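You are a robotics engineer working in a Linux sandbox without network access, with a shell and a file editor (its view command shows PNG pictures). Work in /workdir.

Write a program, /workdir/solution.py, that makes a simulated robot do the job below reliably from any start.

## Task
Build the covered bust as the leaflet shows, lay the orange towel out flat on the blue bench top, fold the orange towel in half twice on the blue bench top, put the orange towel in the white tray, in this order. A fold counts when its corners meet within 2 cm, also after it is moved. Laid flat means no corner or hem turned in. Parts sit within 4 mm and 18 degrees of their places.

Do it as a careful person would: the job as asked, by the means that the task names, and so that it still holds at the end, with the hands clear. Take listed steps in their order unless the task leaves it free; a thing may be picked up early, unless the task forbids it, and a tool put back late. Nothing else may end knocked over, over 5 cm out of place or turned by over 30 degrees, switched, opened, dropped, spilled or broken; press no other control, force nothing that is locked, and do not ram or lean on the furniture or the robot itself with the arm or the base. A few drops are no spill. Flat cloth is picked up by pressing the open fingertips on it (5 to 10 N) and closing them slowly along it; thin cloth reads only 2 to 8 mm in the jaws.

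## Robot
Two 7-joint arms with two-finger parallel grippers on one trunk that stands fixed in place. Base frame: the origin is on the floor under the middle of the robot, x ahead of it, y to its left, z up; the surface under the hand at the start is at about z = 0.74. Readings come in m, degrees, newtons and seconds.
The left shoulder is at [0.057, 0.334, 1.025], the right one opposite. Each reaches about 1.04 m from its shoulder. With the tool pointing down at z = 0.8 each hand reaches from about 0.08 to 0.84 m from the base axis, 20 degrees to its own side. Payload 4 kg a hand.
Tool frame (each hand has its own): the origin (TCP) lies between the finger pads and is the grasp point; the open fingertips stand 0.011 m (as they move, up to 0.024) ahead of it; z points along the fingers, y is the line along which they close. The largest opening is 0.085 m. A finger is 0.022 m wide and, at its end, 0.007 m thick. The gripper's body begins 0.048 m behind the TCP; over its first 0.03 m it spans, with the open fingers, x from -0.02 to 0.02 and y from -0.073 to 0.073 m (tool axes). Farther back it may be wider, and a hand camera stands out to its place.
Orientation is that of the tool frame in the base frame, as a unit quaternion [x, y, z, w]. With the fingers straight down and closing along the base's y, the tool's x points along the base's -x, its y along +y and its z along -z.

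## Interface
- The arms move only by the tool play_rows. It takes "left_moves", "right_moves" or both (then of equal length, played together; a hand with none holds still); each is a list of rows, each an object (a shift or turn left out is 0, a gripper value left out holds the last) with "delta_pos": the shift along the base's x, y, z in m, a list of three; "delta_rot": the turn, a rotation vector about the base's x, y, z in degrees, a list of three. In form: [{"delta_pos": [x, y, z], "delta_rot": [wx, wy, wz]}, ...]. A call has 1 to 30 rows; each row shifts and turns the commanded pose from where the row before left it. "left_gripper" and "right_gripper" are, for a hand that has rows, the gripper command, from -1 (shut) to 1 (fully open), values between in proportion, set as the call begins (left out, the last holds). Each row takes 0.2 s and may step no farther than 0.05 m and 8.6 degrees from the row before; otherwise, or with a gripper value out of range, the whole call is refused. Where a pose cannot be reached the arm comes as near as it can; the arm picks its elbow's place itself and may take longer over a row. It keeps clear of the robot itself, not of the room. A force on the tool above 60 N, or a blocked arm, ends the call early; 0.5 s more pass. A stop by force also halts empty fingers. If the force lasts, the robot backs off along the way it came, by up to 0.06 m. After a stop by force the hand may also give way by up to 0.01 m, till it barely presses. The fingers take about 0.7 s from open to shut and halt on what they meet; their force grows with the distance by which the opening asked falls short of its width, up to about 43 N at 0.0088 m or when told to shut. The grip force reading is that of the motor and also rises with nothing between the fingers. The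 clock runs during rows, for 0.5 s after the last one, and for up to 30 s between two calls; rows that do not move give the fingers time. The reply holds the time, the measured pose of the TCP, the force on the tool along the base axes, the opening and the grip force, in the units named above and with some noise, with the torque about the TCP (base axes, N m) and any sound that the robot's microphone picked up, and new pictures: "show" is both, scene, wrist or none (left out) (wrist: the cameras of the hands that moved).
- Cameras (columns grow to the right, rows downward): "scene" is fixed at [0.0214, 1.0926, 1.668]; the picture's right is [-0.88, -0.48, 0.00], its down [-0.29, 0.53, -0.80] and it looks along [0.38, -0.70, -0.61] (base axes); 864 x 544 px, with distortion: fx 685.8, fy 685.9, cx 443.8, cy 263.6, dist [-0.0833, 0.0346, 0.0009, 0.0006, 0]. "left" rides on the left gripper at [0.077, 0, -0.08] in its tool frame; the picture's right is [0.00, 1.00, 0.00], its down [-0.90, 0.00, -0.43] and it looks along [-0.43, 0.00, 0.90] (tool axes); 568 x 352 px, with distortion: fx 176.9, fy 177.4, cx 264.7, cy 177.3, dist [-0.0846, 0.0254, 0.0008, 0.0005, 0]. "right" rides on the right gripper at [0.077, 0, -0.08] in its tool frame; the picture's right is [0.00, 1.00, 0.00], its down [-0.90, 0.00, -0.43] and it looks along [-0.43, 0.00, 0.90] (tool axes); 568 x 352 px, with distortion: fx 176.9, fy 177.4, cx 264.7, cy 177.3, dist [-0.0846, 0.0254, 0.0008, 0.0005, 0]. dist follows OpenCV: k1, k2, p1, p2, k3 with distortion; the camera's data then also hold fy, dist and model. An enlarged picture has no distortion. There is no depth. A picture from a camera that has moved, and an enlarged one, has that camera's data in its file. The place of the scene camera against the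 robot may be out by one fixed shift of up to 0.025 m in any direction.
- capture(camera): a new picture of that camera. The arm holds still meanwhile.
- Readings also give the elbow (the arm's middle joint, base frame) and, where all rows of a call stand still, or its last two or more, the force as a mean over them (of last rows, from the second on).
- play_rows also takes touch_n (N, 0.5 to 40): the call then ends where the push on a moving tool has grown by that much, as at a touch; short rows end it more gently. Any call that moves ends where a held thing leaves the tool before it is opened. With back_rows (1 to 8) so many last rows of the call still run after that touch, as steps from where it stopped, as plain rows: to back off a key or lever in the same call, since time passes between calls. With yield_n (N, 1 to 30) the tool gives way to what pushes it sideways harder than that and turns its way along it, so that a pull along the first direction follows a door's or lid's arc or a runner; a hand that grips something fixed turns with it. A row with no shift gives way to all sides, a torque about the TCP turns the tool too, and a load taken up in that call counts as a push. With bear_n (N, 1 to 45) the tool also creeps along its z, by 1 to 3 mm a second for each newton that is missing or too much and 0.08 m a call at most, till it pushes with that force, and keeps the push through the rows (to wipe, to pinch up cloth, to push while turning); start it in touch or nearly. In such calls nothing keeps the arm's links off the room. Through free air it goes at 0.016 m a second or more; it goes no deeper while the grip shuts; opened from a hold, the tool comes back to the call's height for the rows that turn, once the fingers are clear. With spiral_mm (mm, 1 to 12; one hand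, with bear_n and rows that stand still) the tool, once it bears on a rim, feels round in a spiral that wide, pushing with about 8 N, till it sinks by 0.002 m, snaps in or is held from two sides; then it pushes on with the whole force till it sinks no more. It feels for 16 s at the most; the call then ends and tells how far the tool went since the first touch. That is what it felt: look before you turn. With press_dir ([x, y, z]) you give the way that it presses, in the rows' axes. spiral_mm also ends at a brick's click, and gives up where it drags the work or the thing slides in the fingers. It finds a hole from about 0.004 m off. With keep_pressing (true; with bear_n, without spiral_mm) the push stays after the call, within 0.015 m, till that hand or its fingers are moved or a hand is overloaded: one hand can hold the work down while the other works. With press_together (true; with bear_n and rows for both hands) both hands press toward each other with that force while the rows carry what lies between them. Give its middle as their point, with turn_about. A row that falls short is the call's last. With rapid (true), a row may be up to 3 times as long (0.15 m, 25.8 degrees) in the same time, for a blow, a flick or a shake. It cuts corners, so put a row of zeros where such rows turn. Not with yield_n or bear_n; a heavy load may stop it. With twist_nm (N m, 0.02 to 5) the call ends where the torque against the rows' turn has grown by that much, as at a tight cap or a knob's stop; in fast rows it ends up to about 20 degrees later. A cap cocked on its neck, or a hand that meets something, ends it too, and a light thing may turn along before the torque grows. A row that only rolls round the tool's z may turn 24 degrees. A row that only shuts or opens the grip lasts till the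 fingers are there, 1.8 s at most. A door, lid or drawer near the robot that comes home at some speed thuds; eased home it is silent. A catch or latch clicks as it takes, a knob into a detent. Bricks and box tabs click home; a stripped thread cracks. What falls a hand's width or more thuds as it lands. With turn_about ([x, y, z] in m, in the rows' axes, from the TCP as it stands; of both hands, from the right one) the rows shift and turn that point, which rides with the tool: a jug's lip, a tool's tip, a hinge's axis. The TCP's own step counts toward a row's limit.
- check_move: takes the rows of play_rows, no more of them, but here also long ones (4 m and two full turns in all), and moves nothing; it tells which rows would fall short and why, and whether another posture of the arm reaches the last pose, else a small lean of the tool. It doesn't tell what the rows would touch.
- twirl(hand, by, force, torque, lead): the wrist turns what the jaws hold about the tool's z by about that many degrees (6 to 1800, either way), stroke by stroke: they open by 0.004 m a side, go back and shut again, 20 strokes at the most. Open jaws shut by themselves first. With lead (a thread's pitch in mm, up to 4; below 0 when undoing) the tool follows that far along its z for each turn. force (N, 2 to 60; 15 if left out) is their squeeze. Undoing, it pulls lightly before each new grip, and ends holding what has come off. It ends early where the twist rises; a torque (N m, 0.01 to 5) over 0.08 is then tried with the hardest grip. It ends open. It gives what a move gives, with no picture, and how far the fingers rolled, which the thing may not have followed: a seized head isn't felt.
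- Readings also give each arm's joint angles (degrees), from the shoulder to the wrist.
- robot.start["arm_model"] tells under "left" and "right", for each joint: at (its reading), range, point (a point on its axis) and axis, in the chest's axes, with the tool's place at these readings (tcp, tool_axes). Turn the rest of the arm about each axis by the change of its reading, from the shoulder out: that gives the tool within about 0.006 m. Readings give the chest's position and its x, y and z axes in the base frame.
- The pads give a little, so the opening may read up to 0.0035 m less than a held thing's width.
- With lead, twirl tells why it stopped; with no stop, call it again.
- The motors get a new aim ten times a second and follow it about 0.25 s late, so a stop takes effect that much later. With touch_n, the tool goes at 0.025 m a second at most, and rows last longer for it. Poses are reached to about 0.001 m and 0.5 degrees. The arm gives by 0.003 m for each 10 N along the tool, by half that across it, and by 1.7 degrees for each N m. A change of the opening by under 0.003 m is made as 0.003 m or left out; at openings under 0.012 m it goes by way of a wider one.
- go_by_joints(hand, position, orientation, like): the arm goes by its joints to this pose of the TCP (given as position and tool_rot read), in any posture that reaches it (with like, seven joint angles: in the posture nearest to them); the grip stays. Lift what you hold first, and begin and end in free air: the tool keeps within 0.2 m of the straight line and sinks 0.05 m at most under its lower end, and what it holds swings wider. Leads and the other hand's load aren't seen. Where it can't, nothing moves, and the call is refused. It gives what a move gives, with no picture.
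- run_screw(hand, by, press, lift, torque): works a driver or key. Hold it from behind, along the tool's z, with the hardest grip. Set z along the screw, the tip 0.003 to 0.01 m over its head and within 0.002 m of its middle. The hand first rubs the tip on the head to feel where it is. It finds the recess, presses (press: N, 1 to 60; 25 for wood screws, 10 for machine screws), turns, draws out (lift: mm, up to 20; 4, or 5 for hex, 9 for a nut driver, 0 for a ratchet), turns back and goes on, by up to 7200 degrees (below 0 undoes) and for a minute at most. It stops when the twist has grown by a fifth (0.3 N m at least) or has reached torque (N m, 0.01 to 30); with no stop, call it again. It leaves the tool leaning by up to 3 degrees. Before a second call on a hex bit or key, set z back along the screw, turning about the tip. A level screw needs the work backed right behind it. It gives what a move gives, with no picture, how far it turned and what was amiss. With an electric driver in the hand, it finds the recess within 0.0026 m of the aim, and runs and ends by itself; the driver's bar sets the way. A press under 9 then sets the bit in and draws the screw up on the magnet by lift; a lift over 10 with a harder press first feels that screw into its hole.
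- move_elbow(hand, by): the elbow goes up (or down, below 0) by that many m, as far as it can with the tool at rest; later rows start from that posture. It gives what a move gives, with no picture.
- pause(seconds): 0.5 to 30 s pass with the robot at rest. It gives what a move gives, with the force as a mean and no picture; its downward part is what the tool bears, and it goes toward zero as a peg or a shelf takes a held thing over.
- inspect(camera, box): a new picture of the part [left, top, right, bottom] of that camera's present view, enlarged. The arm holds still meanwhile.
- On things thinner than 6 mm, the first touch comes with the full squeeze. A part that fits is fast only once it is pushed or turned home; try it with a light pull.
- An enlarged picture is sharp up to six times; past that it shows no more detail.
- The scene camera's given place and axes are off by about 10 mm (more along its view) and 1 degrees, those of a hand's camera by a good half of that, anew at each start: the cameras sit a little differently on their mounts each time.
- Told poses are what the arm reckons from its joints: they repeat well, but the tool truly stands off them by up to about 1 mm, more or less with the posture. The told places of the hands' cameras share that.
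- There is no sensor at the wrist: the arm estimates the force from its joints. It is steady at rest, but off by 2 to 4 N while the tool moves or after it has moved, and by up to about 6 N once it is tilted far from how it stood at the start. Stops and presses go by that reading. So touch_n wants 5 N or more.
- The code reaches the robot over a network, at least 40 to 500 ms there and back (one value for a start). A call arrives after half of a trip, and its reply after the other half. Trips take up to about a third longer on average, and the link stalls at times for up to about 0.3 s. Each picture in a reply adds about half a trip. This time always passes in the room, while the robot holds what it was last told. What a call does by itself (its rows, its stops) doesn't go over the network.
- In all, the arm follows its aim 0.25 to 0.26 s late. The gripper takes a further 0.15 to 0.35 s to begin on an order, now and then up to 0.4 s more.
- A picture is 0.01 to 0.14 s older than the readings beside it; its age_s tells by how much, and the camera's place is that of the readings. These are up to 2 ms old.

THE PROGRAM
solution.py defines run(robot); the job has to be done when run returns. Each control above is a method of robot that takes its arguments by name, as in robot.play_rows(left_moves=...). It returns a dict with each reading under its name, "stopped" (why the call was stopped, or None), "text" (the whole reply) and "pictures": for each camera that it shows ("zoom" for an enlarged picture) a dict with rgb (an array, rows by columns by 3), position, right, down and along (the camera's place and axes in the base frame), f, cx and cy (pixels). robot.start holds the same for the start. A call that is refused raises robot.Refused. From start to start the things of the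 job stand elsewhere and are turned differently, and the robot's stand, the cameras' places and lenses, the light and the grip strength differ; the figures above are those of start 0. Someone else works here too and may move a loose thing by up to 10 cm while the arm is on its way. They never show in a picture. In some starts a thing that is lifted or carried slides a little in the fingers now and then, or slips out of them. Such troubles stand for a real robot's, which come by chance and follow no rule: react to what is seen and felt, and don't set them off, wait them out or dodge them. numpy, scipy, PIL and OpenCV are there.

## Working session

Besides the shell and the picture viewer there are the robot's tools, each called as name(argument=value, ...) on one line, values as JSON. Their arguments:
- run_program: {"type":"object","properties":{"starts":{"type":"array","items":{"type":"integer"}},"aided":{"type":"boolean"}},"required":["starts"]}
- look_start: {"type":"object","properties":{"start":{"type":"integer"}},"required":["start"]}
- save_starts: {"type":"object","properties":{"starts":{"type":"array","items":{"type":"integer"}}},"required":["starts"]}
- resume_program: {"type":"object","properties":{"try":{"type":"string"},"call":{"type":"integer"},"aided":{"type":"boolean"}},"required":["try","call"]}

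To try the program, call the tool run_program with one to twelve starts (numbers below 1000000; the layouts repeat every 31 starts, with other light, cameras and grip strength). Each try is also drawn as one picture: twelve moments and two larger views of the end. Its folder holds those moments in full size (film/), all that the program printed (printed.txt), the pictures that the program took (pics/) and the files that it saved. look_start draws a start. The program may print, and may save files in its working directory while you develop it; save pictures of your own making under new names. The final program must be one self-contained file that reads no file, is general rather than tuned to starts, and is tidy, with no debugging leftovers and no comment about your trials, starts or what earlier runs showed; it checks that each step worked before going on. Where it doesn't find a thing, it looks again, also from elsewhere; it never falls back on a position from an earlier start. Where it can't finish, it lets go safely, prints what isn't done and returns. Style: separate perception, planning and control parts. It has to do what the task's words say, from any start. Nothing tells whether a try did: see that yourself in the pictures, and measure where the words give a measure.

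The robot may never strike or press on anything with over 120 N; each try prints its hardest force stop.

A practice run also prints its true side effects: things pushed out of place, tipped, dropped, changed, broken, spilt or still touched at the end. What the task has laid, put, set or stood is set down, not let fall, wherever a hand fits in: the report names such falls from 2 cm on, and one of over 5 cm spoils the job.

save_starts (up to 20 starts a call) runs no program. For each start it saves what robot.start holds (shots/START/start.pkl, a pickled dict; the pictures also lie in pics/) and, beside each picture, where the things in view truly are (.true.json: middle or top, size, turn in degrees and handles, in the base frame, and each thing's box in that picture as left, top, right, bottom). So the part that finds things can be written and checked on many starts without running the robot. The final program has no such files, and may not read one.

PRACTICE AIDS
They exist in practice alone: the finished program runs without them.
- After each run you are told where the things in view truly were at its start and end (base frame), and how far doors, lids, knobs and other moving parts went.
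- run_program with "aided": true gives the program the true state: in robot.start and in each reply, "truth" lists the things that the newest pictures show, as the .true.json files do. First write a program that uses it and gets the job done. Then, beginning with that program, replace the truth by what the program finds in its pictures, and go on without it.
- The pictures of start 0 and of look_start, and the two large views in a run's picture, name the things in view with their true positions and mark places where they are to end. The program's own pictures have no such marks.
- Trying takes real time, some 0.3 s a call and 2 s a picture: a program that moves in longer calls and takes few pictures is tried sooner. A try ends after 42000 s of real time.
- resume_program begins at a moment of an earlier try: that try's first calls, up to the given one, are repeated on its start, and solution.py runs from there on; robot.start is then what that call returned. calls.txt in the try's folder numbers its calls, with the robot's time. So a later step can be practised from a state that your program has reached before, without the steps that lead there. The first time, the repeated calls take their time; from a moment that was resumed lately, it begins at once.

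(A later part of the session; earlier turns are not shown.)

```bash
cd /workdir && cat src/40_plan.py src/45_cloth_plan.py
```

```text
# ======================================================================================
# Planning: reach, clearance, viewpoints and routes
# ======================================================================================
# A waypoint is (position, attitude). Obstacles are upright columns, rows of [x, y, radius, top].

SHOULDER = {"left": np.array([0.058, 0.334, 1.025]), "right": np.array([0.058, -0.334, 1.025])}
UPPER_ARM, FOREARM, WRIST_TO_TOOL = 0.421, 0.314, 0.3095
FINGERTIP = 0.022


def unwound(hand, position, attitude):
    """The same attitude, with its yaw taken from the one turn that the wrist can roll through."""
    middle = heading(position - SHOULDER[hand]) + SIDE[hand] * 170
    return np.r_[middle + wrap(attitude[0] - middle), attitude[1:]]


def reachable(hand, position, attitude):
    """Whether the waypoint suits the arm's length and the wrist's bend and roll, with the elbow up."""
    along = tool_rotation(attitude).apply(UP)
    wrist = position - along * WRIST_TO_TOOL - SHOULDER[hand]
    span, outward = np.linalg.norm(wrist), unit(wrist)
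    if not 0.27 < span < 0.728:
        return False
    ahead = (span ** 2 + FOREARM ** 2 - UPPER_ARM ** 2) / (2 * span * FOREARM)
    forearm = ahead * outward - np.sqrt(1 - ahead ** 2) * unit(UP - outward[2] * outward)
    roll = SIDE[hand] * (attitude[0] - heading(position - SHOULDER[hand]))
    return forearm @ along > -0.36 and 15 < roll < 310


def leaned_to_reach(hand, position, attitude):
    """The waypoint, with the fingers leaned away from the shoulder as far as the arm's length asks."""
    outward = np.r_[0, unit((position - SHOULDER[hand])[:2])]
    leans = [attitude + lean * outward for lean in range(0, 60, 3)]
    return position, next((lean for lean in leans if reachable(hand, position, lean)), attitude)


def hand_balls(opening):
    """The hand, as balls [x, y, z, radius] in the tool frame."""
    half = opening / 2
    side = np.array([[0, half + 0.002, 0.008, 0.012], [0, half + 0.005, -0.015, 0.012],
                     [0, half + 0.018, -0.035, 0.018], [0, 0.052, -0.06, 0.022],
                     [0.082, 0.008, -0.09, 0.026], [0.055, 0.02, -0.165, 0.03]])
    trunk = [[0, 0, -0.085, 0.04], [0, 0, -0.13, 0.045], [0, 0, -0.18, 0.048], [0, 0, -0.24, 0.05], [0, 0, -0.31, 0.055]]
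    return np.vstack([side, side * [1, -1, 1, 1], trunk])


def columns_of(thing, pose, level=0.0):
    """Columns that enclose a thing."""
    balls = thing.solid.balls
    centres = placed(balls[:, :3], pose, level)
    if thing is HEAD:
        return np.c_[centres[:, :2], balls[:, 3], centres[:, 2] + balls[:, 3]]
    if thing is NECK:
        return np.c_[placed([[-0.002, 0, 0], [0.014, 0, 0]], pose)[:, :2], [0.02, 0.019], BENCH_Z + level + np.array([0.048, 0.064])]
    body = [*pose[:2], np.linalg.norm(balls[:, :2], axis=1).max() + 0.002, centres[:, 2].max()]
    return np.array([body, [*pose[:2], 0.014 if thing is COVER else 0.004, body[3] + 0.022]])


def clearance(waypoint, balls, columns):
    """The least gap between the obstacles and these balls of the tool frame."""
    centres = waypoint[0] + tool_rotation(waypoint[1]).apply(balls[:, :3])
    beside = np.linalg.norm(centres[:, None, :2] - columns[:, :2], axis=2) - columns[:, 2]
    above = centres[:, None, 2] - columns[:, 3]
    return (np.hypot(np.maximum(beside, 0), np.maximum(above, 0)) - balls[:, 3:]).min(initial=1.0)


def route(hand, start, goal, balls, columns):
    """Waypoints up, across and down to the goal, at the least height that clears the obstacles."""
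    shares = np.linspace(0, 1, 2 + int(np.linalg.norm((goal[0] - start[0])[:2]) / 0.02 + abs(goal[1] - start[1])[0] / 15))
    needed = min(0.015, *(clearance(end, balls, columns) - 0.002 for end in (start, goal)))
    for height in np.arange(max(start[0][2], goal[0][2]), 1.15, 0.015):
        path = [leaned_to_reach(hand, np.r_[(start[0] + share * (goal[0] - start[0]))[:2], height],
                                start[1] + share * (goal[1] - start[1])) for share in shares]
        if min(clearance(waypoint, balls, columns) for waypoint in path) >= needed:
            break
    return [path[0], path[len(path) // 2], path[-1], goal]


def viewpoint(target, attitude, distance, lean=0.0):
    """The waypoint from which the hand's camera sees the target at that distance, so far off the tool's axis."""
    sight = np.array([-np.sin(np.radians(lean)), 0, np.cos(np.radians(lean))])
    attitude = np.r_[attitude, 0.0, 0.0][:3]
    return target - tool_rotation(attitude).apply(CAMERA_PLACE + sight * distance), attitude


def best_viewpoint(hand, target, offset, near_yaw, columns):
    """A waypoint that puts the camera about at that offset from the target, with a clear sight of it."""
    options = []
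    for yaw in SIDE[hand] * np.arange(30, 300, 15):
        for lean, back in product(range(0, 50, 10), (0, 0.04, 0.08, 0.14, 0.2)):
            outward = unit((target - SHOULDER[hand])[:2])
            attitude = np.r_[yaw, lean * outward]
            camera = target + offset - np.r_[back * outward, 0]
            x, y, z = tool_rotation(attitude).inv().apply(target - camera)
            askew = max(abs(np.degrees(np.arctan2(-x, z)) - 10) - 12, 0) + max(abs(np.degrees(np.arctan2(y, z))) - 15, 0)
            options.append((abs(yaw - near_yaw) / 10 + lean / 5 + 2 * askew + 400 * back,
                            camera - tool_rotation(attitude).apply(CAMERA_PLACE), attitude))
    for _, position, attitude in sorted(options, key=lambda option: option[0]):
        if reachable(hand, position, attitude) and clearance((position, attitude), hand_balls(0.085), columns) > 0.015:
            return position, attitude
    return None


# ======================================================================================
# Planning: grasps of the bust's parts and the cover
# ======================================================================================

STAND_PEG = -0.0218
# point: of the tool, in the thing's frame; seat: where the thing's origin ends, along the stand's nose and up;
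# peg: the height of the peg or step that it goes over
Hold = namedtuple("Hold", "point width opening turns seat peg")
HOLDS = {
    PLINTH: Hold([0, 0, 0.026], 0.046, 0.066, range(0, 360, 90), (STAND_PEG, 0.020), 0.014),
    NECK: Hold([0.0062, 0, 0.034], 0.0372, 0.058, (0, 180), (STAND_PEG, 0.042), 0.020),
    HEAD: Hold([0.005, 0, 0.030], 0.040, 0.060, (0, 180), (STAND_PEG + 0.0137, 0.090), 0.016),
    COVER: Hold([0, 0, 0.174], 0.027, 0.060, range(0, 360, 15), (0, 0.014), 0.006),
}


def seat_pose(thing, stand):
    along, level = HOLDS[thing].seat
    return np.r_[stand[:2] + along * direction(stand[2]), stand[2]], level


def hand_on(hand, thing, grasp, pose, level=0.0):
    """The waypoint of a hand that has that grasp (an attitude in the thing's frame) of a thing at that pose."""
    position = placed(HOLDS[thing].point, pose, level)
    return position, unwound(hand, position, np.r_[grasp[0] + pose[2], turned(grasp[1:], pose[2])])


def choose_grasp(hand, thing, pose, goal, level, rise, columns):
    """The grasp with which the hand is best clear and within reach where it takes the thing and where it sets it.

    Returns the grasp, the goal with the yaw that suits it, and the gap that is left.
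    """
    balls, best = hand_balls(HOLDS[thing].opening), (-np.inf, None, None, -1.0)
    goal_yaws = {360: [0], 90: [0, 90, 180, 270], 0: range(0, 360, 30)}[thing.period]
    for turn, pitch, roll in product(HOLDS[thing].turns, (0, 12, -12, 24, -24), (0, 6, -6) if thing.period else (0,)):
        grasp = np.r_[turn, turned([pitch, roll], turn)]
        taking = hand_on(hand, thing, grasp, pose)
        if not reachable(hand, taking[0] + 0.03 * UP, taking[1]):
            continue
        gap_taking = clearance(taking, balls, columns)
        for extra in goal_yaws:
            setting = hand_on(hand, thing, grasp, goal + [0, 0, extra], level)
            if reachable(hand, setting[0] + rise * UP, setting[1]):
                gap = min(gap_taking, clearance(setting, balls, columns))
                score = 1000 * min(gap, 0.02) - abs(pitch) / 6 - abs(roll) - abs(setting[1][0] - taking[1][0]) / 100
                if score > best[0]:
                    best = score, grasp, goal + [0, 0, extra], gap
    return best[1:]


def probe_offsets():
    """Offsets (along and across the fingers' width) at which to feel for a peg, the likeliest first."""
    offsets = 0.0022 * np.array([(i + j / 2, 0.866 * j) for i in range(-5, 6) for j in range(-3, 4)])
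    odds = np.linalg.norm(offsets / [0.007, 0.005], axis=1)
    return offsets[np.argsort(odds)][:np.sum(odds < 1)]


def free_spots(plan, columns):
    """Spots in front of the left arm with room round them, the roomiest first."""
    spots = np.array(list(product(np.arange(0.4, 0.68, 0.03), np.arange(0.0, 0.62, 0.03))))
    gaps = (np.linalg.norm(spots[:, None] - columns[:, :2], axis=2) - columns[:, 2]).min(axis=1, initial=1.0)
    return spots[np.argsort(-np.minimum(gaps, plan.room(spots) + 0.03))]


def grasps_of_fallen(points):
    """Firm grasps (waypoint, width, flaw) with level jaws of a thing with these points on its surface."""
    middle, grasps = points.mean(axis=0), []
    pads = np.array(list(product(np.arange(-0.04, 0.041, 0.005), np.arange(-0.05, 0.03, 0.005))))
    for yaw, pitch in product(range(0, 180, 10), range(-60, 61, 12)):
        attitude = np.r_[yaw, pitch * direction(yaw)]
        tool = tool_rotation(attitude)
        local = tool.inv().apply(points - middle)
        beside, ahead = (local[:, ::2] - pads[:, None]).transpose(2, 0, 1)
        outside = np.maximum(np.abs(beside) - 0.011, ahead - FINGERTIP)
        for pad, edge, depth in zip(pads, outside, ahead):
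            firm, loose = local[edge < -0.002], local[edge < 0.003]
            if len(firm) < 12 or depth.min() < -0.04:
                continue
            touches = [np.average(firm, axis=0, weights=np.exp(side * firm[:, 1] / 0.0007)) for side in (1, -1)]
            width = np.ptp(firm[:, 1])
            slope, skew = np.ptp(loose[:, 1]) - width, np.linalg.norm((touches[0] - touches[1])[::2])
            if 0.006 < width < 0.064 and slope < 0.004 and skew < 0.002 + 0.2 * width:
                centre = np.mean(touches, axis=0)
                position = middle + tool.apply([pad[0], centre[1], pad[1]])
                flaw = 2 * slope + skew + 0.15 * np.linalg.norm(centre)
                grasps += [((position, attitude + [turn, 0, 0]), width, flaw) for turn in (0, 180)]
    return sorted(grasps, key=lambda grasp: grasp[2])


def over_bench(waypoint, opening):
    """Whether fingertips, knuckles and camera stay above the bench."""
    tips = [[x, side * (opening / 2 + 0.007), FINGERTIP + 0.002, 0.001] for x in (-0.011, 0.011) for side in (1, -1)]
    balls = np.vstack([tips, hand_balls(opening) + [0, 0, 0, 0.002]])
    balls = balls[(balls[:, 2] > FINGERTIP) | (balls[:, 2] < -0.02)]
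    return (waypoint[0][2] + tool_rotation(waypoint[1]).apply(balls[:, :3])[:, 2] - balls[:, 3]).min() > BENCH_Z


def righting_moves(hand, thing, rotation, shift, spot, columns):
    """Moves (taking, setting, width) that stand a fallen part up on the spot, or else lay it there the handy way round."""
    def workable(waypoint, opening):
        return (over_bench(waypoint, opening) and reachable(hand, waypoint[0] + 0.06 * UP, waypoint[1])
                and np.linalg.norm(waypoint[1][1:]) < 65 and clearance(waypoint, hand_balls(opening), columns) > 0.004)

    surface = thing.solid.surface()
    grasps = [((position, unwound(hand, position, attitude)), width)
              for (position, attitude), width, _ in grasps_of_fallen(rotation.apply(surface) + shift)]
    grasps = [(taking, width) for taking, width in grasps if workable(taking, width + 0.018)]
    handy = heading(SHOULDER[hand][:2] - spot) - heading(rotation.apply(UP))
    upright = [(Rotation.from_euler("z", yaw, degrees=True), BENCH_Z) for yaw in range(0, 360, 30)]
    lying = [(Rotation.from_euler("z", handy, degrees=True) * rotation, BENCH_Z - rotation.apply(surface)[:, 2].min())]
    for goals in (upright, lying):
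        for taking, width in grasps:
            settings = []
            for goal, height in goals:
                change = goal * rotation.inv()
                position = change.apply(taking[0] - shift) + np.r_[spot, height]
                attitude = unwound(hand, position, tool_attitude(change * tool_rotation(taking[1]), 0))
                if np.linalg.norm(attitude[1:]) > 65:
                    break
                if workable((position, attitude), width + 0.018):
                    settings.append((position, attitude))
            if settings:
                yield taking, min(settings, key=lambda end: np.linalg.norm((end[1] - taking[1]) * [0.3, 1, 1])), width


# ======================================================================================
# Planning: pinches of the towel and the paths that lay it
# ======================================================================================

PINCH_OPENING = 0.038
PINCH_DEPTH = 0.035
PINCH_INSET = 0.013
HEM_MARGIN = 0.025
SHUT_FINGERTIP = 0.0238
# spot: where the fingers meet, which is where the inner one comes down; inward: from the edge into the cloth
Pinch = namedtuple("Pinch", "spot inward")
# front: the x of the bench's front edge; middle: the y about which the towel is laid
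Site = namedtuple("Site", "front middle")


def find_site(plan, columns):
    """The strip of the bench, from its front edge on, that has room for the open towel and suits both arms best."""
    spots = plan.grid.spots(plan.top)
    front = spots[np.abs(spots[:, 1]) < 0.1, 0].min()
    beside = columns[columns[:, 0] - columns[:, 2] < front + TOWEL_WIDTH + 0.02]
    middles = np.arange(-0.3, 0.2, 0.005)
    gaps = np.abs(middles[:, None] - beside[:, 1]) - beside[:, 2] - TOWEL_LENGTH / 2 - 0.2 * (beside[:, 3] - BENCH_Z)
    return Site(front, middles[np.argmax(np.minimum(gaps.min(axis=1, initial=1.0), 0.04) - 0.1 * np.abs(middles))])


def fingertips_at(spot, attitude, height=0.0):
    """The waypoint that puts the lowest edge of the fingertips at that spot and height."""
    along = tool_rotation(attitude).apply(UP)
    return at_height(spot, height + 0.011 * np.linalg.norm(along[:2])) - along * SHUT_FINGERTIP, attitude


def raised(waypoint, by):
    return waypoint[0] + by * UP, waypoint[1]


def hand_over(hand, spot, height, yaw, lean=(0.0, 0.0)):
    """The waypoint with the fingertips there, leaned further if the arm's length asks for it."""
    azimuth = heading(spot - SHOULDER[hand][:2])
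    yaw = azimuth + SIDE[hand] * np.clip(SIDE[hand] * (yaw - azimuth), 20, 305)
    attitude = leaned_to_reach(hand, *fingertips_at(spot, np.r_[yaw, lean], height))[1]
    return fingertips_at(spot, attitude, height)


def pinch_waypoints(hand, pinch, columns):
    """The ways (cost, waypoint) in which the hand can make the pinch with both fingertips level."""
    for turn, pitch in product((90, -90), range(-40, 41, 8)):
        yaw = heading(pinch.inward) + turn
        waypoint = fingertips_at(pinch.spot, unwound(hand, at_height(pinch.spot, 0), np.r_[yaw, pitch * direction(yaw)]))
        start = waypoint[0] - np.r_[pinch.inward, 0] * PINCH_OPENING / 2, waypoint[1]
        if (reachable(hand, *start) and reachable(hand, *raised(start, 0.05))
                and min(clearance(end, hand_balls(PINCH_OPENING), columns) for end in (start, waypoint)) > 0.003):
            yield abs(pitch) / 8, waypoint


def corner_pinch(corner, hem=None):
    """A pinch across the corner's tip, or else square to that one of its hems."""
    if hem is None:
        inward = unit(corner.hems.sum(axis=0))
        return Pinch(corner.tip + (PINCH_DEPTH + 0.008) * inward, inward)
    along, other = corner.hems[hem], corner.hems[1 - hem]
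    inward = unit(other - (other @ along) * along)
    return Pinch(corner.tip + PINCH_INSET * along + PINCH_DEPTH * other, inward)


def on_the_bench(pinch, site):
    return min(pinch.spot[0], pinch.spot[0] - PINCH_OPENING * pinch.inward[0]) > site.front + 0.002


def hem_pinches(cloth):
    """Pairs of pinches on what may be one hem, each with its worth: at both its corners, or at one and farther along."""
    pairs = []
    for one, two in combinations(cloth.corners, 2):
        length, line = np.linalg.norm(two.tip - one.tip), unit(two.tip - one.tip)
        hems = np.argmax(one.hems @ line), np.argmin(two.hems @ line)
        askew = np.degrees(np.arccos(np.clip([one.hems[hems[0]] @ line, -two.hems[hems[1]] @ line], -1, 1)))
        short = hems[0] == one.striped, hems[1] == two.striped
        full = TOWEL_WIDTH if short[0] else TOWEL_LENGTH
        worth = (np.sqrt(one.score * two.score) * np.exp(-(askew @ askew) / 50 ** 2)
                 * np.interp(length / full, [0.5, 0.7, 0.9, 1.04, 1.1], [0, 0.6, 1, 1, 0])
                 * (0.1 if short[0] != short[1] else 0.8 if short[0] else 1) * (1 if hems[0] != hems[1] else 0.5))
        pairs.append((worth, [corner_pinch(one, hems[0]), corner_pinch(two, hems[1])]))
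    for corner, hem in product(cloth.corners, (0, 1)):
        points = cloth.hem_from(corner, hem)
        length = np.linalg.norm(points[-1] - corner.tip)
        if length > 0.14:
            first = corner_pinch(corner, hem)
            inward = turned(unit(points[-1] - points[-6]), 90)
            inward *= np.sign(inward @ first.inward)
            worth = corner.score * np.interp(length, [0.14, 0.25], [0.28, 0.38])
            pairs.append((worth, [first, Pinch(points[-3] + PINCH_DEPTH * inward, inward)]))
    return pairs


def gap_between(waypoints):
    """The least gap between the two hands."""
    balls = hand_balls(PINCH_OPENING)
    left, right = (position + tool_rotation(attitude).apply(balls[:, :3]) for position, attitude in waypoints)
    return (np.linalg.norm(left[:, None] - right, axis=2) - balls[:, 3] - balls[:, 3:]).min()


def hoisting_paths(holds, site):
    """Paths that take two pinches {hand: (pinch, waypoint)} up and side by side, with the pads facing the robot."""
    left, right = (holds[hand][0].spot for hand in SIDE)
    span, swing = np.linalg.norm(left - right), wrap(90 - heading(left - right))
    start, end = (left + right) / 2, np.array([site.front + 0.1, site.middle])
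    paths = {hand: [] for hand in SIDE}
    for (hand, side), share in product(SIDE.items(), np.linspace(0, 1, 5)):
        pinch, (_, attitude) = holds[hand]
        turn = swing + wrap(-heading(pinch.inward) - swing, 180)
        spot = start + share * (end - start) + side * span / 2 * direction(90 - (1 - share) * swing)
        paths[hand].append(hand_over(hand, spot, 0.08 + 0.24 * share, attitude[0] + share * turn, (1 - share) * attitude[1:]))
    return paths


def two_hand_holds(pinches, columns, paths_from):
    """Holds {hand: (pinch, waypoint)} of two pinches and the paths on from them, the handiest first."""
    options = []
    for order in (pinches, pinches[::-1]):
        crossing = abs(wrap(heading(order[0].spot - order[1].spot) - 90))
        for ways in product(*(pinch_waypoints(hand, pinch, columns) for hand, pinch in zip(SIDE, order))):
            gap = gap_between([waypoint for _, waypoint in ways])
            if crossing < 115 and gap > 0.012:
                holds = {hand: (pinch, waypoint) for hand, pinch, (_, waypoint) in zip(SIDE, order, ways)}
                options.append((sum(cost for cost, _ in ways) + crossing / 30 - 50 * min(gap, 0.06), holds))
    for _, holds in sorted(options, key=lambda option: option[0]):
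        paths = paths_from(holds)
        if (all(reachable(hand, *waypoint) for hand in SIDE for waypoint in paths[hand])
                and min(map(gap_between, zip(*paths.values()))) > 0.012):
            yield holds, paths


def forward_paths(site, span, yaws):
    """Paths that lay a hanging sheet by drawing it up over the bench's front edge."""
    end = HEM_MARGIN + TOWEL_WIDTH - PINCH_DEPTH
    course = [(-0.05, 0.28), (-0.05, 0.09), (0.03, 0.04), (0.14, 0.03), (end - 0.03, 0.02), (end, 0.005)]
    return {hand: [hand_over(hand, np.array([site.front + ahead, site.middle + side * span / 2]), height, yaws[hand])
                   for ahead, height in course] for hand, side in SIDE.items()}


def sideways_paths(site, span, yaws, swing, way, lean):
    """Paths that swing a hanging sheet round by that angle and lay it across the bench, toward that side of y."""
    x = site.front + HEM_MARGIN + PINCH_INSET + max(span, 0.2) / 2
    course = [(0.5, -0.08, 0.37), (0.9, -0.17, 0.37), (1, -0.18, 0.33), (1, -0.11, 0.27), (1, 0, 0.16), (1, 0.12, 0.03), (1, 0.165, 0.005)]
    return {hand: [hand_over(hand, [x, site.middle + way * ahead] + side * span / 2 * direction(90 + share * swing),
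                             height, yaws[hand] + share * swing, (0, -side * share * lean))
                   for share, ahead, height in course] for hand, side in SIDE.items()}


def trailing_path(hand, start, middle, site):
    """The path that hangs the towel from one pinch and then lays it across the bench toward the hand's own side."""
    yaw, x = SIDE[hand] * 180, site.front + 0.125
    end = site.middle + (0.27 if hand == "left" else -0.16)
    above = [(middle + start[0][:2]) / 2, (middle + [x, site.middle]) / 2]
    return [raised(start, 0.06), hand_over(hand, above[0], 0.2, (2 * start[1][0] + yaw) / 3),
            hand_over(hand, above[1], 0.4, (start[1][0] + 2 * yaw) / 3),
            *(hand_over(hand, (x, end - SIDE[hand] * back), height, yaw)
              for back, height in ((0.43, 0.45), (0.42, 0.4), (0.35, 0.32), (0.2, 0.16), (0.07, 0.03), (0, 0.005)))]


def one_hand_holds(cloth, site, columns):
    """Holds (hand, pinch, waypoint) by which to hang the towel, those at its own corners first."""
    pinches = [(corner.score, corner_pinch(corner)) for corner in cloth.corners]
    for point in cloth.outline[::40]:
        inward = unit(cloth.middle - point)
        pinches.append((np.linalg.norm(cloth.middle - point) - 0.3, Pinch(point + PINCH_DEPTH * inward, inward)))
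    options = []
    for (score, pinch), hand in product(pinches, SIDE):
        for cost, waypoint in pinch_waypoints(hand, pinch, columns) if on_the_bench(pinch, site) else ():
            trails = SIDE[hand] * turned(pinch.inward, SIDE[hand] * 180 - waypoint[1][0])[1] < 0
            options.append((cost - 10 * score - 2 * trails, hand, pinch, waypoint))
    return [option[1:] for option in sorted(options, key=lambda option: option[0])]
```

```bash
cd /workdir && cat src/50_control.py src/55_work.py src/70_towel.py
```

```text
# ======================================================================================
# Control
# ======================================================================================

FULL_OPENING = 0.085
HOME = {hand: (np.array([0.38, side * 0.33, 1.09]), np.array([side * 90.0, 0, 0])) for hand, side in SIDE.items()}
EASY_POSTURE = [0, 10, 0, 95, 0, 75, 75]


def gripper_command(opening):
    return float(np.clip(2 * opening / FULL_OPENING - 1, -1, 1))


class Arms:
    """Moves the two hands along waypoints (position, attitude) and keeps their latest readings."""

    def __init__(self, robot):
        self.robot = robot
        self.reading = robot.start
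        self.lens = {hand: robot.start["pictures"][hand] for hand in SIDE}
        self.mount = {hand: np.zeros(6) for hand in SIDE}
        self.bench_tone = {hand: np.zeros(3) for hand in SIDE}
        self.yaw = {hand: heading(self.position(hand) - SHOULDER[hand])
                    + side * (165 - self.reading[hand + "_joint angles"][6]) for hand, side in SIDE.items()}

    def position(self, hand):
        return np.array(self.reading[hand + "_position"])

    def rotation(self, hand):
        return Rotation.from_quat(self.reading[hand + "_tool_rot"])

    def attitude(self, hand):
        return tool_attitude(self.rotation(hand), self.yaw[hand])

    def waypoint(self, hand):
        return self.position(hand), self.attitude(hand)

    def width(self, hand):
        return self.reading[hand + "_width"]

    def force(self, hand):
        return np.array(self.reading[hand + "_force"])

    def _rows(self, paths, step, turn):
        """Rows that take the hands through their waypoints together, and where they end."""
        now = {hand: self.waypoint(hand) for hand in paths}
        rows = {hand: [] for hand in paths}
        for waypoints in zip(*paths.values()):
            goal = {hand: (now[hand][0] if position is None else np.array(position, float),
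                           now[hand][1] if attitude is None else np.r_[attitude, 0.0, 0.0][:3])
                    for hand, (position, attitude) in zip(paths, waypoints)}
            count = max(1, *(int(np.ceil(max(np.linalg.norm(goal[hand][0] - now[hand][0]) / step,
                                             np.linalg.norm(goal[hand][1] - now[hand][1]) / turn)))
                             for hand in paths))
            for hand in paths:
                attitudes = np.linspace(now[hand][1], goal[hand][1], count + 1)
                for before, after in zip(attitudes, attitudes[1:]):
                    change = tool_rotation(after) * tool_rotation(before).inv()
                    rows[hand].append({"delta_pos": ((goal[hand][0] - now[hand][0]) / count).tolist(),
                                       "delta_rot": change.as_rotvec(degrees=True).tolist()})
            now = goal
        return rows, now

    def follow(self, paths, step=0.045, turn=8.0, opening=None, rest=0, **options):
        """Play paths {hand: waypoints}; None in a waypoint keeps that part. True if all got to their ends."""
        rows, ends = self._rows(paths, step, turn)
        for hand in paths:
            rows[hand] += [{"delta_pos": [0, 0, 0]}] * rest
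            if opening is not None:
                options[hand + "_gripper"] = gripper_command(opening)
        chunk = 20 if any(abs(ends[hand][1][0] - self.yaw[hand]) > 150 for hand in paths) else 30
        for first in range(0, len(rows[hand]), chunk):
            moves = {hand + "_moves": rows[hand][first:first + chunk] for hand in paths}
            self.reading = self.robot.play_rows(**moves, **options)
            for hand in paths:
                self.yaw[hand] = self.attitude(hand)[0]
            if self.reading["stopped"]:
                return False
        return all(np.linalg.norm(self.position(hand) - position) < 0.012
                   and np.linalg.norm(self.attitude(hand) - attitude) < 5 for hand, (position, attitude) in ends.items())

    def go(self, hand, position=None, attitude=None, **options):
        return self.follow({hand: [(position, attitude)]}, **options)

    def shift(self, hand, by, **options):
        return self.go(hand, self.position(hand) + by, **options)

    def grip(self, hands, opening, rest=1, **options):
        """Set the opening with the hands at rest."""
        for hand in hands:
            options[hand + "_moves"] = [{"delta_pos": [0, 0, 0]}] * rest
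            options[hand + "_gripper"] = gripper_command(opening)
        self.reading = self.robot.play_rows(**options)

    def pinch(self, inwards, opening):
        """Press the open fingertips down and gather the cloth; of each hand {hand: inward}, only the outer finger moves."""
        pressing, steps = {"bear_n": 7, "press_dir": [0, 0, -1]}, 4
        self.grip(inwards, opening, rest=5, **pressing)
        for step in range(1, steps + 1):
            orders = {hand + "_gripper": gripper_command(opening * (1 - step / steps)) for hand in inwards}
            for hand, inward in inwards.items():
                orders[hand + "_moves"] = [{"delta_pos": [*(inward * opening / 2 / steps).tolist(), 0]}, {"delta_pos": [0, 0, 0]}]
            self.reading = self.robot.play_rows(**orders, **pressing)

    def tension(self):
        """Twice the pull of what the hands hold between them."""
        return (self.force("right") - self.force("left")) @ unit(self.position("left") - self.position("right"))

    def can_follow(self, paths):
        rows, _ = self._rows(paths, 0.2, 40)
        try:
            text = self.robot.check_move(**{hand + "_moves": rows[hand] for hand in paths})["text"]
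        except self.robot.Refused:
            return False
        return "short" not in text

    def go_home(self):
        """Raise both hands and draw them in, and undo any awkward posture of the arms."""
        self.follow({hand: [(np.r_[self.position(hand)[:2], max(self.position(hand)[2], 1.0)], None),
                            (HOME[hand][0], [self.yaw[hand]])] for hand in SIDE})
        for hand, (position, attitude) in HOME.items():
            try:
                self.reading = self.robot.go_by_joints(hand=hand, position=position.tolist(), like=EASY_POSTURE,
                                                       orientation=tool_rotation(attitude).as_quat().tolist())
                self.yaw[hand] = attitude[0]
            except self.robot.Refused:
                self.go(hand, position, attitude)

    def look(self, hand, target, radius):
        """An enlarged view of the hand's camera that takes in that radius round the target."""
        lens, rotation = self.lens[hand], self.rotation(hand)
        local = (rotation.inv().apply(target - self.position(hand)) - CAMERA_PLACE) @ CAMERA_AXES
        flat = local[:2] / local[2]
        flat *= 1 + lens["dist"][0] * (flat @ flat) + lens["dist"][1] * (flat @ flat) ** 2
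        size = np.array(lens["rgb"].shape[1::-1])
        half = np.clip(radius * lens["f"] / local[2], size[1] / 12, size[1] / 2)
        middle = np.clip(flat * lens["f"] + [lens["cx"], lens["cy"]], half, size - half)
        return self._enlarge(hand, np.r_[middle - half, middle + half])

    def look_around(self, hand):
        """Four overlapping views that take in what the hand's camera sees clear of the fingers."""
        return [self._enlarge(hand, np.array([left, top, left + 216, top + 134]))
                for top in (0, 100) for left in (70, 244)]

    def _enlarge(self, hand, box):
        reply = self.robot.inspect(camera=hand, box=np.round(box).astype(int).tolist())
        return View(reply["pictures"]["zoom"], self.mount[hand], self.bench_tone[hand])


# ======================================================================================
# Job: knowing the bench and getting about it
# ======================================================================================

# yaw, lean forward, lean outward, and the spots that the left and the right camera look at
SURVEY = [(30, 0, 0, (0.58, 0.12), (0.58, -0.33)), (95, 12, 0, (0.60, 0.30), (0.60, -0.22)),
          (170, 20, 0, (0.60, 0.45), (0.60, -0.08)), (240, 10, 0, (0.58, 0.30), (0.58, -0.22)),
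          (180, 15, 0, (0.58, 0.10), (0.58, -0.38)), (100, 12, 10, (0.62, 0.48), (0.58, -0.12))]


class Workplace:
    """What is known of the things on the bench, and the hands' ways round them."""

    def __init__(self, arms):
        self.arms = arms
        self.plan = None
        self.poses = dict.fromkeys((STAND, *PARTS, COVER))
        self.built = []

    def survey(self, stations=SURVEY):
        """Look the bench over with both hands. The first look also calibrates their cameras."""
        arms, pictures = self.arms, {hand: [] for hand in SIDE}
        arms.go_home()
        for yaw, forward, outward, *spots in stations:
            arms.follow({hand: [viewpoint(at_height(spot, 0), [side * yaw, forward, side * outward], 0.38, 12)]
                         for (hand, side), spot in zip(SIDE.items(), spots)}, rest=1)
            for hand in SIDE:
                pictures[hand].append([view.picture for view in arms.look_around(hand)])
        arms.follow({hand: [HOME[hand]] for hand in SIDE})
        if self.plan is None:
            for hand in SIDE:
                arms.mount[hand] = fit_mount(pictures[hand])
                arms.bench_tone[hand] = find_bench_tone(sum(pictures[hand], []))
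        views = [View(picture, arms.mount[hand], arms.bench_tone[hand])
                 for hand in SIDE for picture in sum(pictures[hand], [])]
        self.plan = BenchPlan(views)
        for thing, old in self.poses.items():
            if thing is STAND and old is not None:
                found = find(views, thing)
                old[:2] = old[:2] if found is None else found[:2]
            elif thing not in self.built:
                self.poses[thing] = find(views, thing)
                debug('surveyed', thing, self.poses[thing])

    def obstacles(self, *but):
        columns = [self.plan.columns()]
        for thing, pose in self.poses.items():
            if thing in self.built and thing not in but:
                columns.append(columns_of(thing, *seat_pose(thing, self.poses[STAND])))
            elif thing not in but and pose is not None:
                columns.append(columns_of(thing, pose))
        return np.vstack(columns)

    def travel(self, hand, goal, held=None, load=np.zeros((0, 4)), **options):
        """Go to the waypoint over whatever stands in between. The load is balls in the tool frame."""
        balls = np.vstack([hand_balls(max(self.arms.width(hand), options.get("opening", 0))), load])
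        path = route(hand, self.arms.waypoint(hand), goal, balls, self.obstacles(held))
        arrived = self.arms.follow({hand: path}, rest=1, **options)
        if not arrived: debug(f'travel short {goal} {self.arms.waypoint(hand)} {self.arms.reading[hand + "_joint angles"]}')
        return arrived

    def view_of(self, hand, spot, radius, height=0.3, aside=(0, 0)):
        """A view of the spot from that height and that far aside, or from as near there as the hand gets."""
        target = at_height(spot, 0.02)
        for extra in (0, 0.05, 0.1):
            goal = best_viewpoint(hand, target, np.r_[aside, height + extra], self.arms.yaw[hand], self.obstacles())
            if goal is not None:
                self.travel(hand, goal, opening=FULL_OPENING)
                break
        return self.arms.look(hand, target, radius)


# ======================================================================================
# Job: the towel
# ======================================================================================


class Towel:
    """Lays the towel out flat, folds it twice and puts it in the tray."""

    def __init__(self, place):
        self.place, self.arms = place, place.arms
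        self.site = find_site(place.plan, place.obstacles())
        self.near = np.array([self.site.front + 0.22, self.site.middle])
        debug(f'site {self.site}')

    def see(self):
        """The towel from above, with the other hand out of the way."""
        arms = self.arms
        for distance in (0.45, 0.45, 0.55, 0.45):
            hand, target = "left" if self.near[1] > 0 else "right", at_height(self.near, 0)
            outward = unit((target - SHOULDER[hand])[:2])
            goals = [viewpoint(target, np.r_[SIDE[hand] * 180, [10, 0] + lean * outward], distance, 10) for lean in range(0, 45, 5)]
            goal = {**HOME, hand: next((goal for goal in goals if reachable(hand, *goal)), goals[-1])}
            arms.follow({each: [leaned_to_reach(each, np.r_[arms.position(each)[:2], max(arms.position(each)[2], 1.0)],
                                                arms.attitude(each)), goal[each]] for each in SIDE}, opening=FULL_OPENING, rest=1)
            view = arms.look(hand, target, 0.45 * distance)
            cloth = Cloth(view, self.near)
            debug_view(view, cloth)
            if cloth.area > 0.006:
                self.near = (cloth.outline.min(axis=0) + cloth.outline.max(axis=0)) / 2
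                if cloth.whole:
                    return cloth
            else:
                self.place.survey(SURVEY[:3])
                if self.place.plan.towel.any():
                    self.near = np.median(self.place.plan.grid.spots(self.place.plan.towel), axis=0)
        if cloth.area <= 0.006:
            raise Trouble("the towel was not found")
        return cloth

    def holding(self, hands):
        return all(self.arms.width(hand) > 0.0008 for hand in hands)

    @staticmethod
    def approach(holds):
        """Paths from high above down to where the open fingers are about to touch."""
        paths = {}
        for hand, (pinch, (position, attitude)) in holds.items():
            start = position - np.r_[pinch.inward, 0] * PINCH_OPENING / 2, attitude
            paths[hand] = [leaned_to_reach(hand, *raised(start, by)) for by in (0.24, 0.11, 0.04, 0.007)]
        return paths

    def take(self, cloth, holds):
        """Pinch the towel. False, with the hands clear again, if it has been moved or was not caught."""
        arms, paths = self.arms, self.approach(holds)
        for idle in SIDE.keys() - holds.keys():
            arms.go(idle, *HOME[idle])
        if not arms.follow({hand: path[:2] for hand, path in paths.items()}, opening=PINCH_OPENING, rest=1):
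            debug('hover short')
            arms.go_home()
            return False
        hand, (pinch, _) = next(iter(holds.items()))
        if not cloth.still_at(arms.look(hand, at_height(pinch.spot, 0), 0.06), pinch.spot):
            debug('towel moved')
            return False
        if arms.follow({hand: path[2:] for hand, path in paths.items()}, step=0.014):
            arms.pinch({hand: pinch.inward for hand, (pinch, _) in holds.items()}, PINCH_OPENING)
            debug(f'pinched {[(hand, holds[hand][1][1], arms.width(hand), 1000 * (arms.position(hand) - holds[hand][1][0])) for hand in holds]}')
            if all(arms.width(hand) > 0.0014 for hand in holds):
                return True
        self.let_go(dict.fromkeys(holds, np.zeros(2)))
        return False

    def let_go(self, outwards):
        """Open the hands {hand: outward} so that the inner fingers stay, stroke the pinched fold out and rise."""
        arms, opening, stroke = self.arms, 0.024, 0.035
        shifts = {hand: np.r_[outward, 0] for hand, outward in outwards.items()}
        arms.follow({hand: [(arms.position(hand) + shift * opening / 2, None)] for hand, shift in shifts.items()},
                    step=0.008, opening=opening, rest=1)
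        arms.follow({hand: [(arms.position(hand) + shift * stroke + by * UP, None) for by in (0, 0.06)]
                     for hand, shift in shifts.items()}, step=0.01)

    def trail(self, hand, middle):
        """Hang the towel from the hand and lay it across the bench. The other hand goes out of the way first."""
        arms = self.arms
        for idle in SIDE.keys() - {hand}:
            arms.follow({idle: [raised(arms.waypoint(idle), 0.01), HOME[idle]]}, opening=FULL_OPENING)
        path = trailing_path(hand, arms.waypoint(hand), middle, self.site)
        done = arms.follow({hand: path}, step=0.022, turn=6)
        debug(f'trailed {hand} {done} {arms.width(hand)}')
        self.near = arms.position(hand)[:2] - [0, SIDE[hand] * 0.2] if done else self.near
        self.let_go({hand: np.array([0, SIDE[hand]])})

    def stretch(self):
        """Draw the hands apart until the cloth between them is taut. Returns the span just short of that."""
        arms, step = self.arms, 0.008
        arms.grip(SIDE, 0, rest=3)
        slack, pulls = arms.tension(), []
        while self.holding(SIDE):
            span = np.linalg.norm(arms.position("left") - arms.position("right"))
            if span > 1.04 * TOWEL_LENGTH or arms.tension() - slack > 5:
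                debug(f'stretched {span:.3f} {np.array(pulls)} {[arms.width(hand) for hand in SIDE]}')
                return span - step
            arms.follow({hand: [(arms.position(hand) + [0, side * step / 2, 0], None)] for hand, side in SIDE.items()}, rest=2)
            pulls.append(arms.tension() - slack)
        return np.inf

    def lay(self, span, inward):
        """Lay the sheet that hangs between the hands, with its long side across the bench."""
        arms, site = self.arms, self.site
        paths, outward = forward_paths(site, span, arms.yaw), np.array([1, 0])
        if span < 0.8 * TOWEL_LENGTH:
            options = sorted(product((90, -90, 65, -65), (1, -1), (15, 30, 40)),
                             key=lambda o: o[2] - abs(o[0]) + 20 * o[1] * turned(inward, o[0])[1] - 3 * o[1])
            for swing, way, lean in options:
                sideways = sideways_paths(site, span, arms.yaw, swing, way, lean)
                if all(reachable(hand, *waypoint) for hand in SIDE for waypoint in sideways[hand]) and arms.can_follow(sideways):
                    paths, outward = sideways, np.array([0, way])
                    debug(f'sideways {swing} {way} {lean} #{options.index((swing, way, lean))}')
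                    break
        done = arms.follow(paths, step=0.022, turn=6)
        debug(f'laid inward {inward} outward {outward} {done}')
        if done:
            self.let_go(dict.fromkeys(SIDE, outward))
            self.near = np.array([site.front + 0.16, site.middle])
        return done

    def lay_by_hem(self, cloth, pinches):
        """Take the towel at both ends of a hem and lay it. False if the arms cannot do that."""
        arms, site = self.arms, self.site
        options = two_hand_holds(pinches, self.place.obstacles(), lambda holds: hoisting_paths(holds, site))
        for holds, paths in islice(options, 20):
            if arms.can_follow({hand: path[::3] + paths[hand] for hand, path in self.approach(holds).items()}):
                break
        else:
            return False
        if not self.take(cloth, holds):
            return True
        span = self.stretch() if arms.follow(paths, step=0.025, turn=6) else np.inf
        pinch, (_, attitude) = holds["left"]
        inward = turned(pinch.inward, arms.yaw["left"] - attitude[0])
        if span < TOWEL_LENGTH and self.lay(span, inward):
            return True
        holder = max(SIDE, key=arms.width)
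        if self.holding([holder]):
            self.trail(holder, arms.position(holder)[:2])
        return True

    def spread(self):
        """Lay the towel out flat: by a hem where both its corners show, else by one corner so that they come to show."""
        for _ in range(TRIES):
            cloth = self.see()
            if cloth.lies_flat():
                return cloth
            pairs = sorted(((worth, pinches) for worth, pinches in hem_pinches(cloth)
                            if worth > 0.15 and all(on_the_bench(pinch, self.site) for pinch in pinches)),
                           key=lambda pair: 0.5 * (pair[1][0].spot[0] + pair[1][1].spot[0]) - pair[0])
            debug(f'pairs {[(round(float(odds), 2), np.round(1000 * np.r_[p[0].spot, p[1].spot]).astype(int).tolist()) for odds, p in pairs[:3]]}')
            if any(self.lay_by_hem(cloth, pinches) for _, pinches in pairs):
                continue
            for hand, pinch, waypoint in one_hand_holds(cloth, self.site, self.place.obstacles())[:12]:
                holds = {hand: (pinch, waypoint)}
                if self.arms.can_follow({hand: self.approach(holds)[hand]}):
                    if self.take(cloth, holds):
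                        self.trail(hand, cloth.middle)
                    break
        raise Trouble("the towel could not be laid out flat")
```

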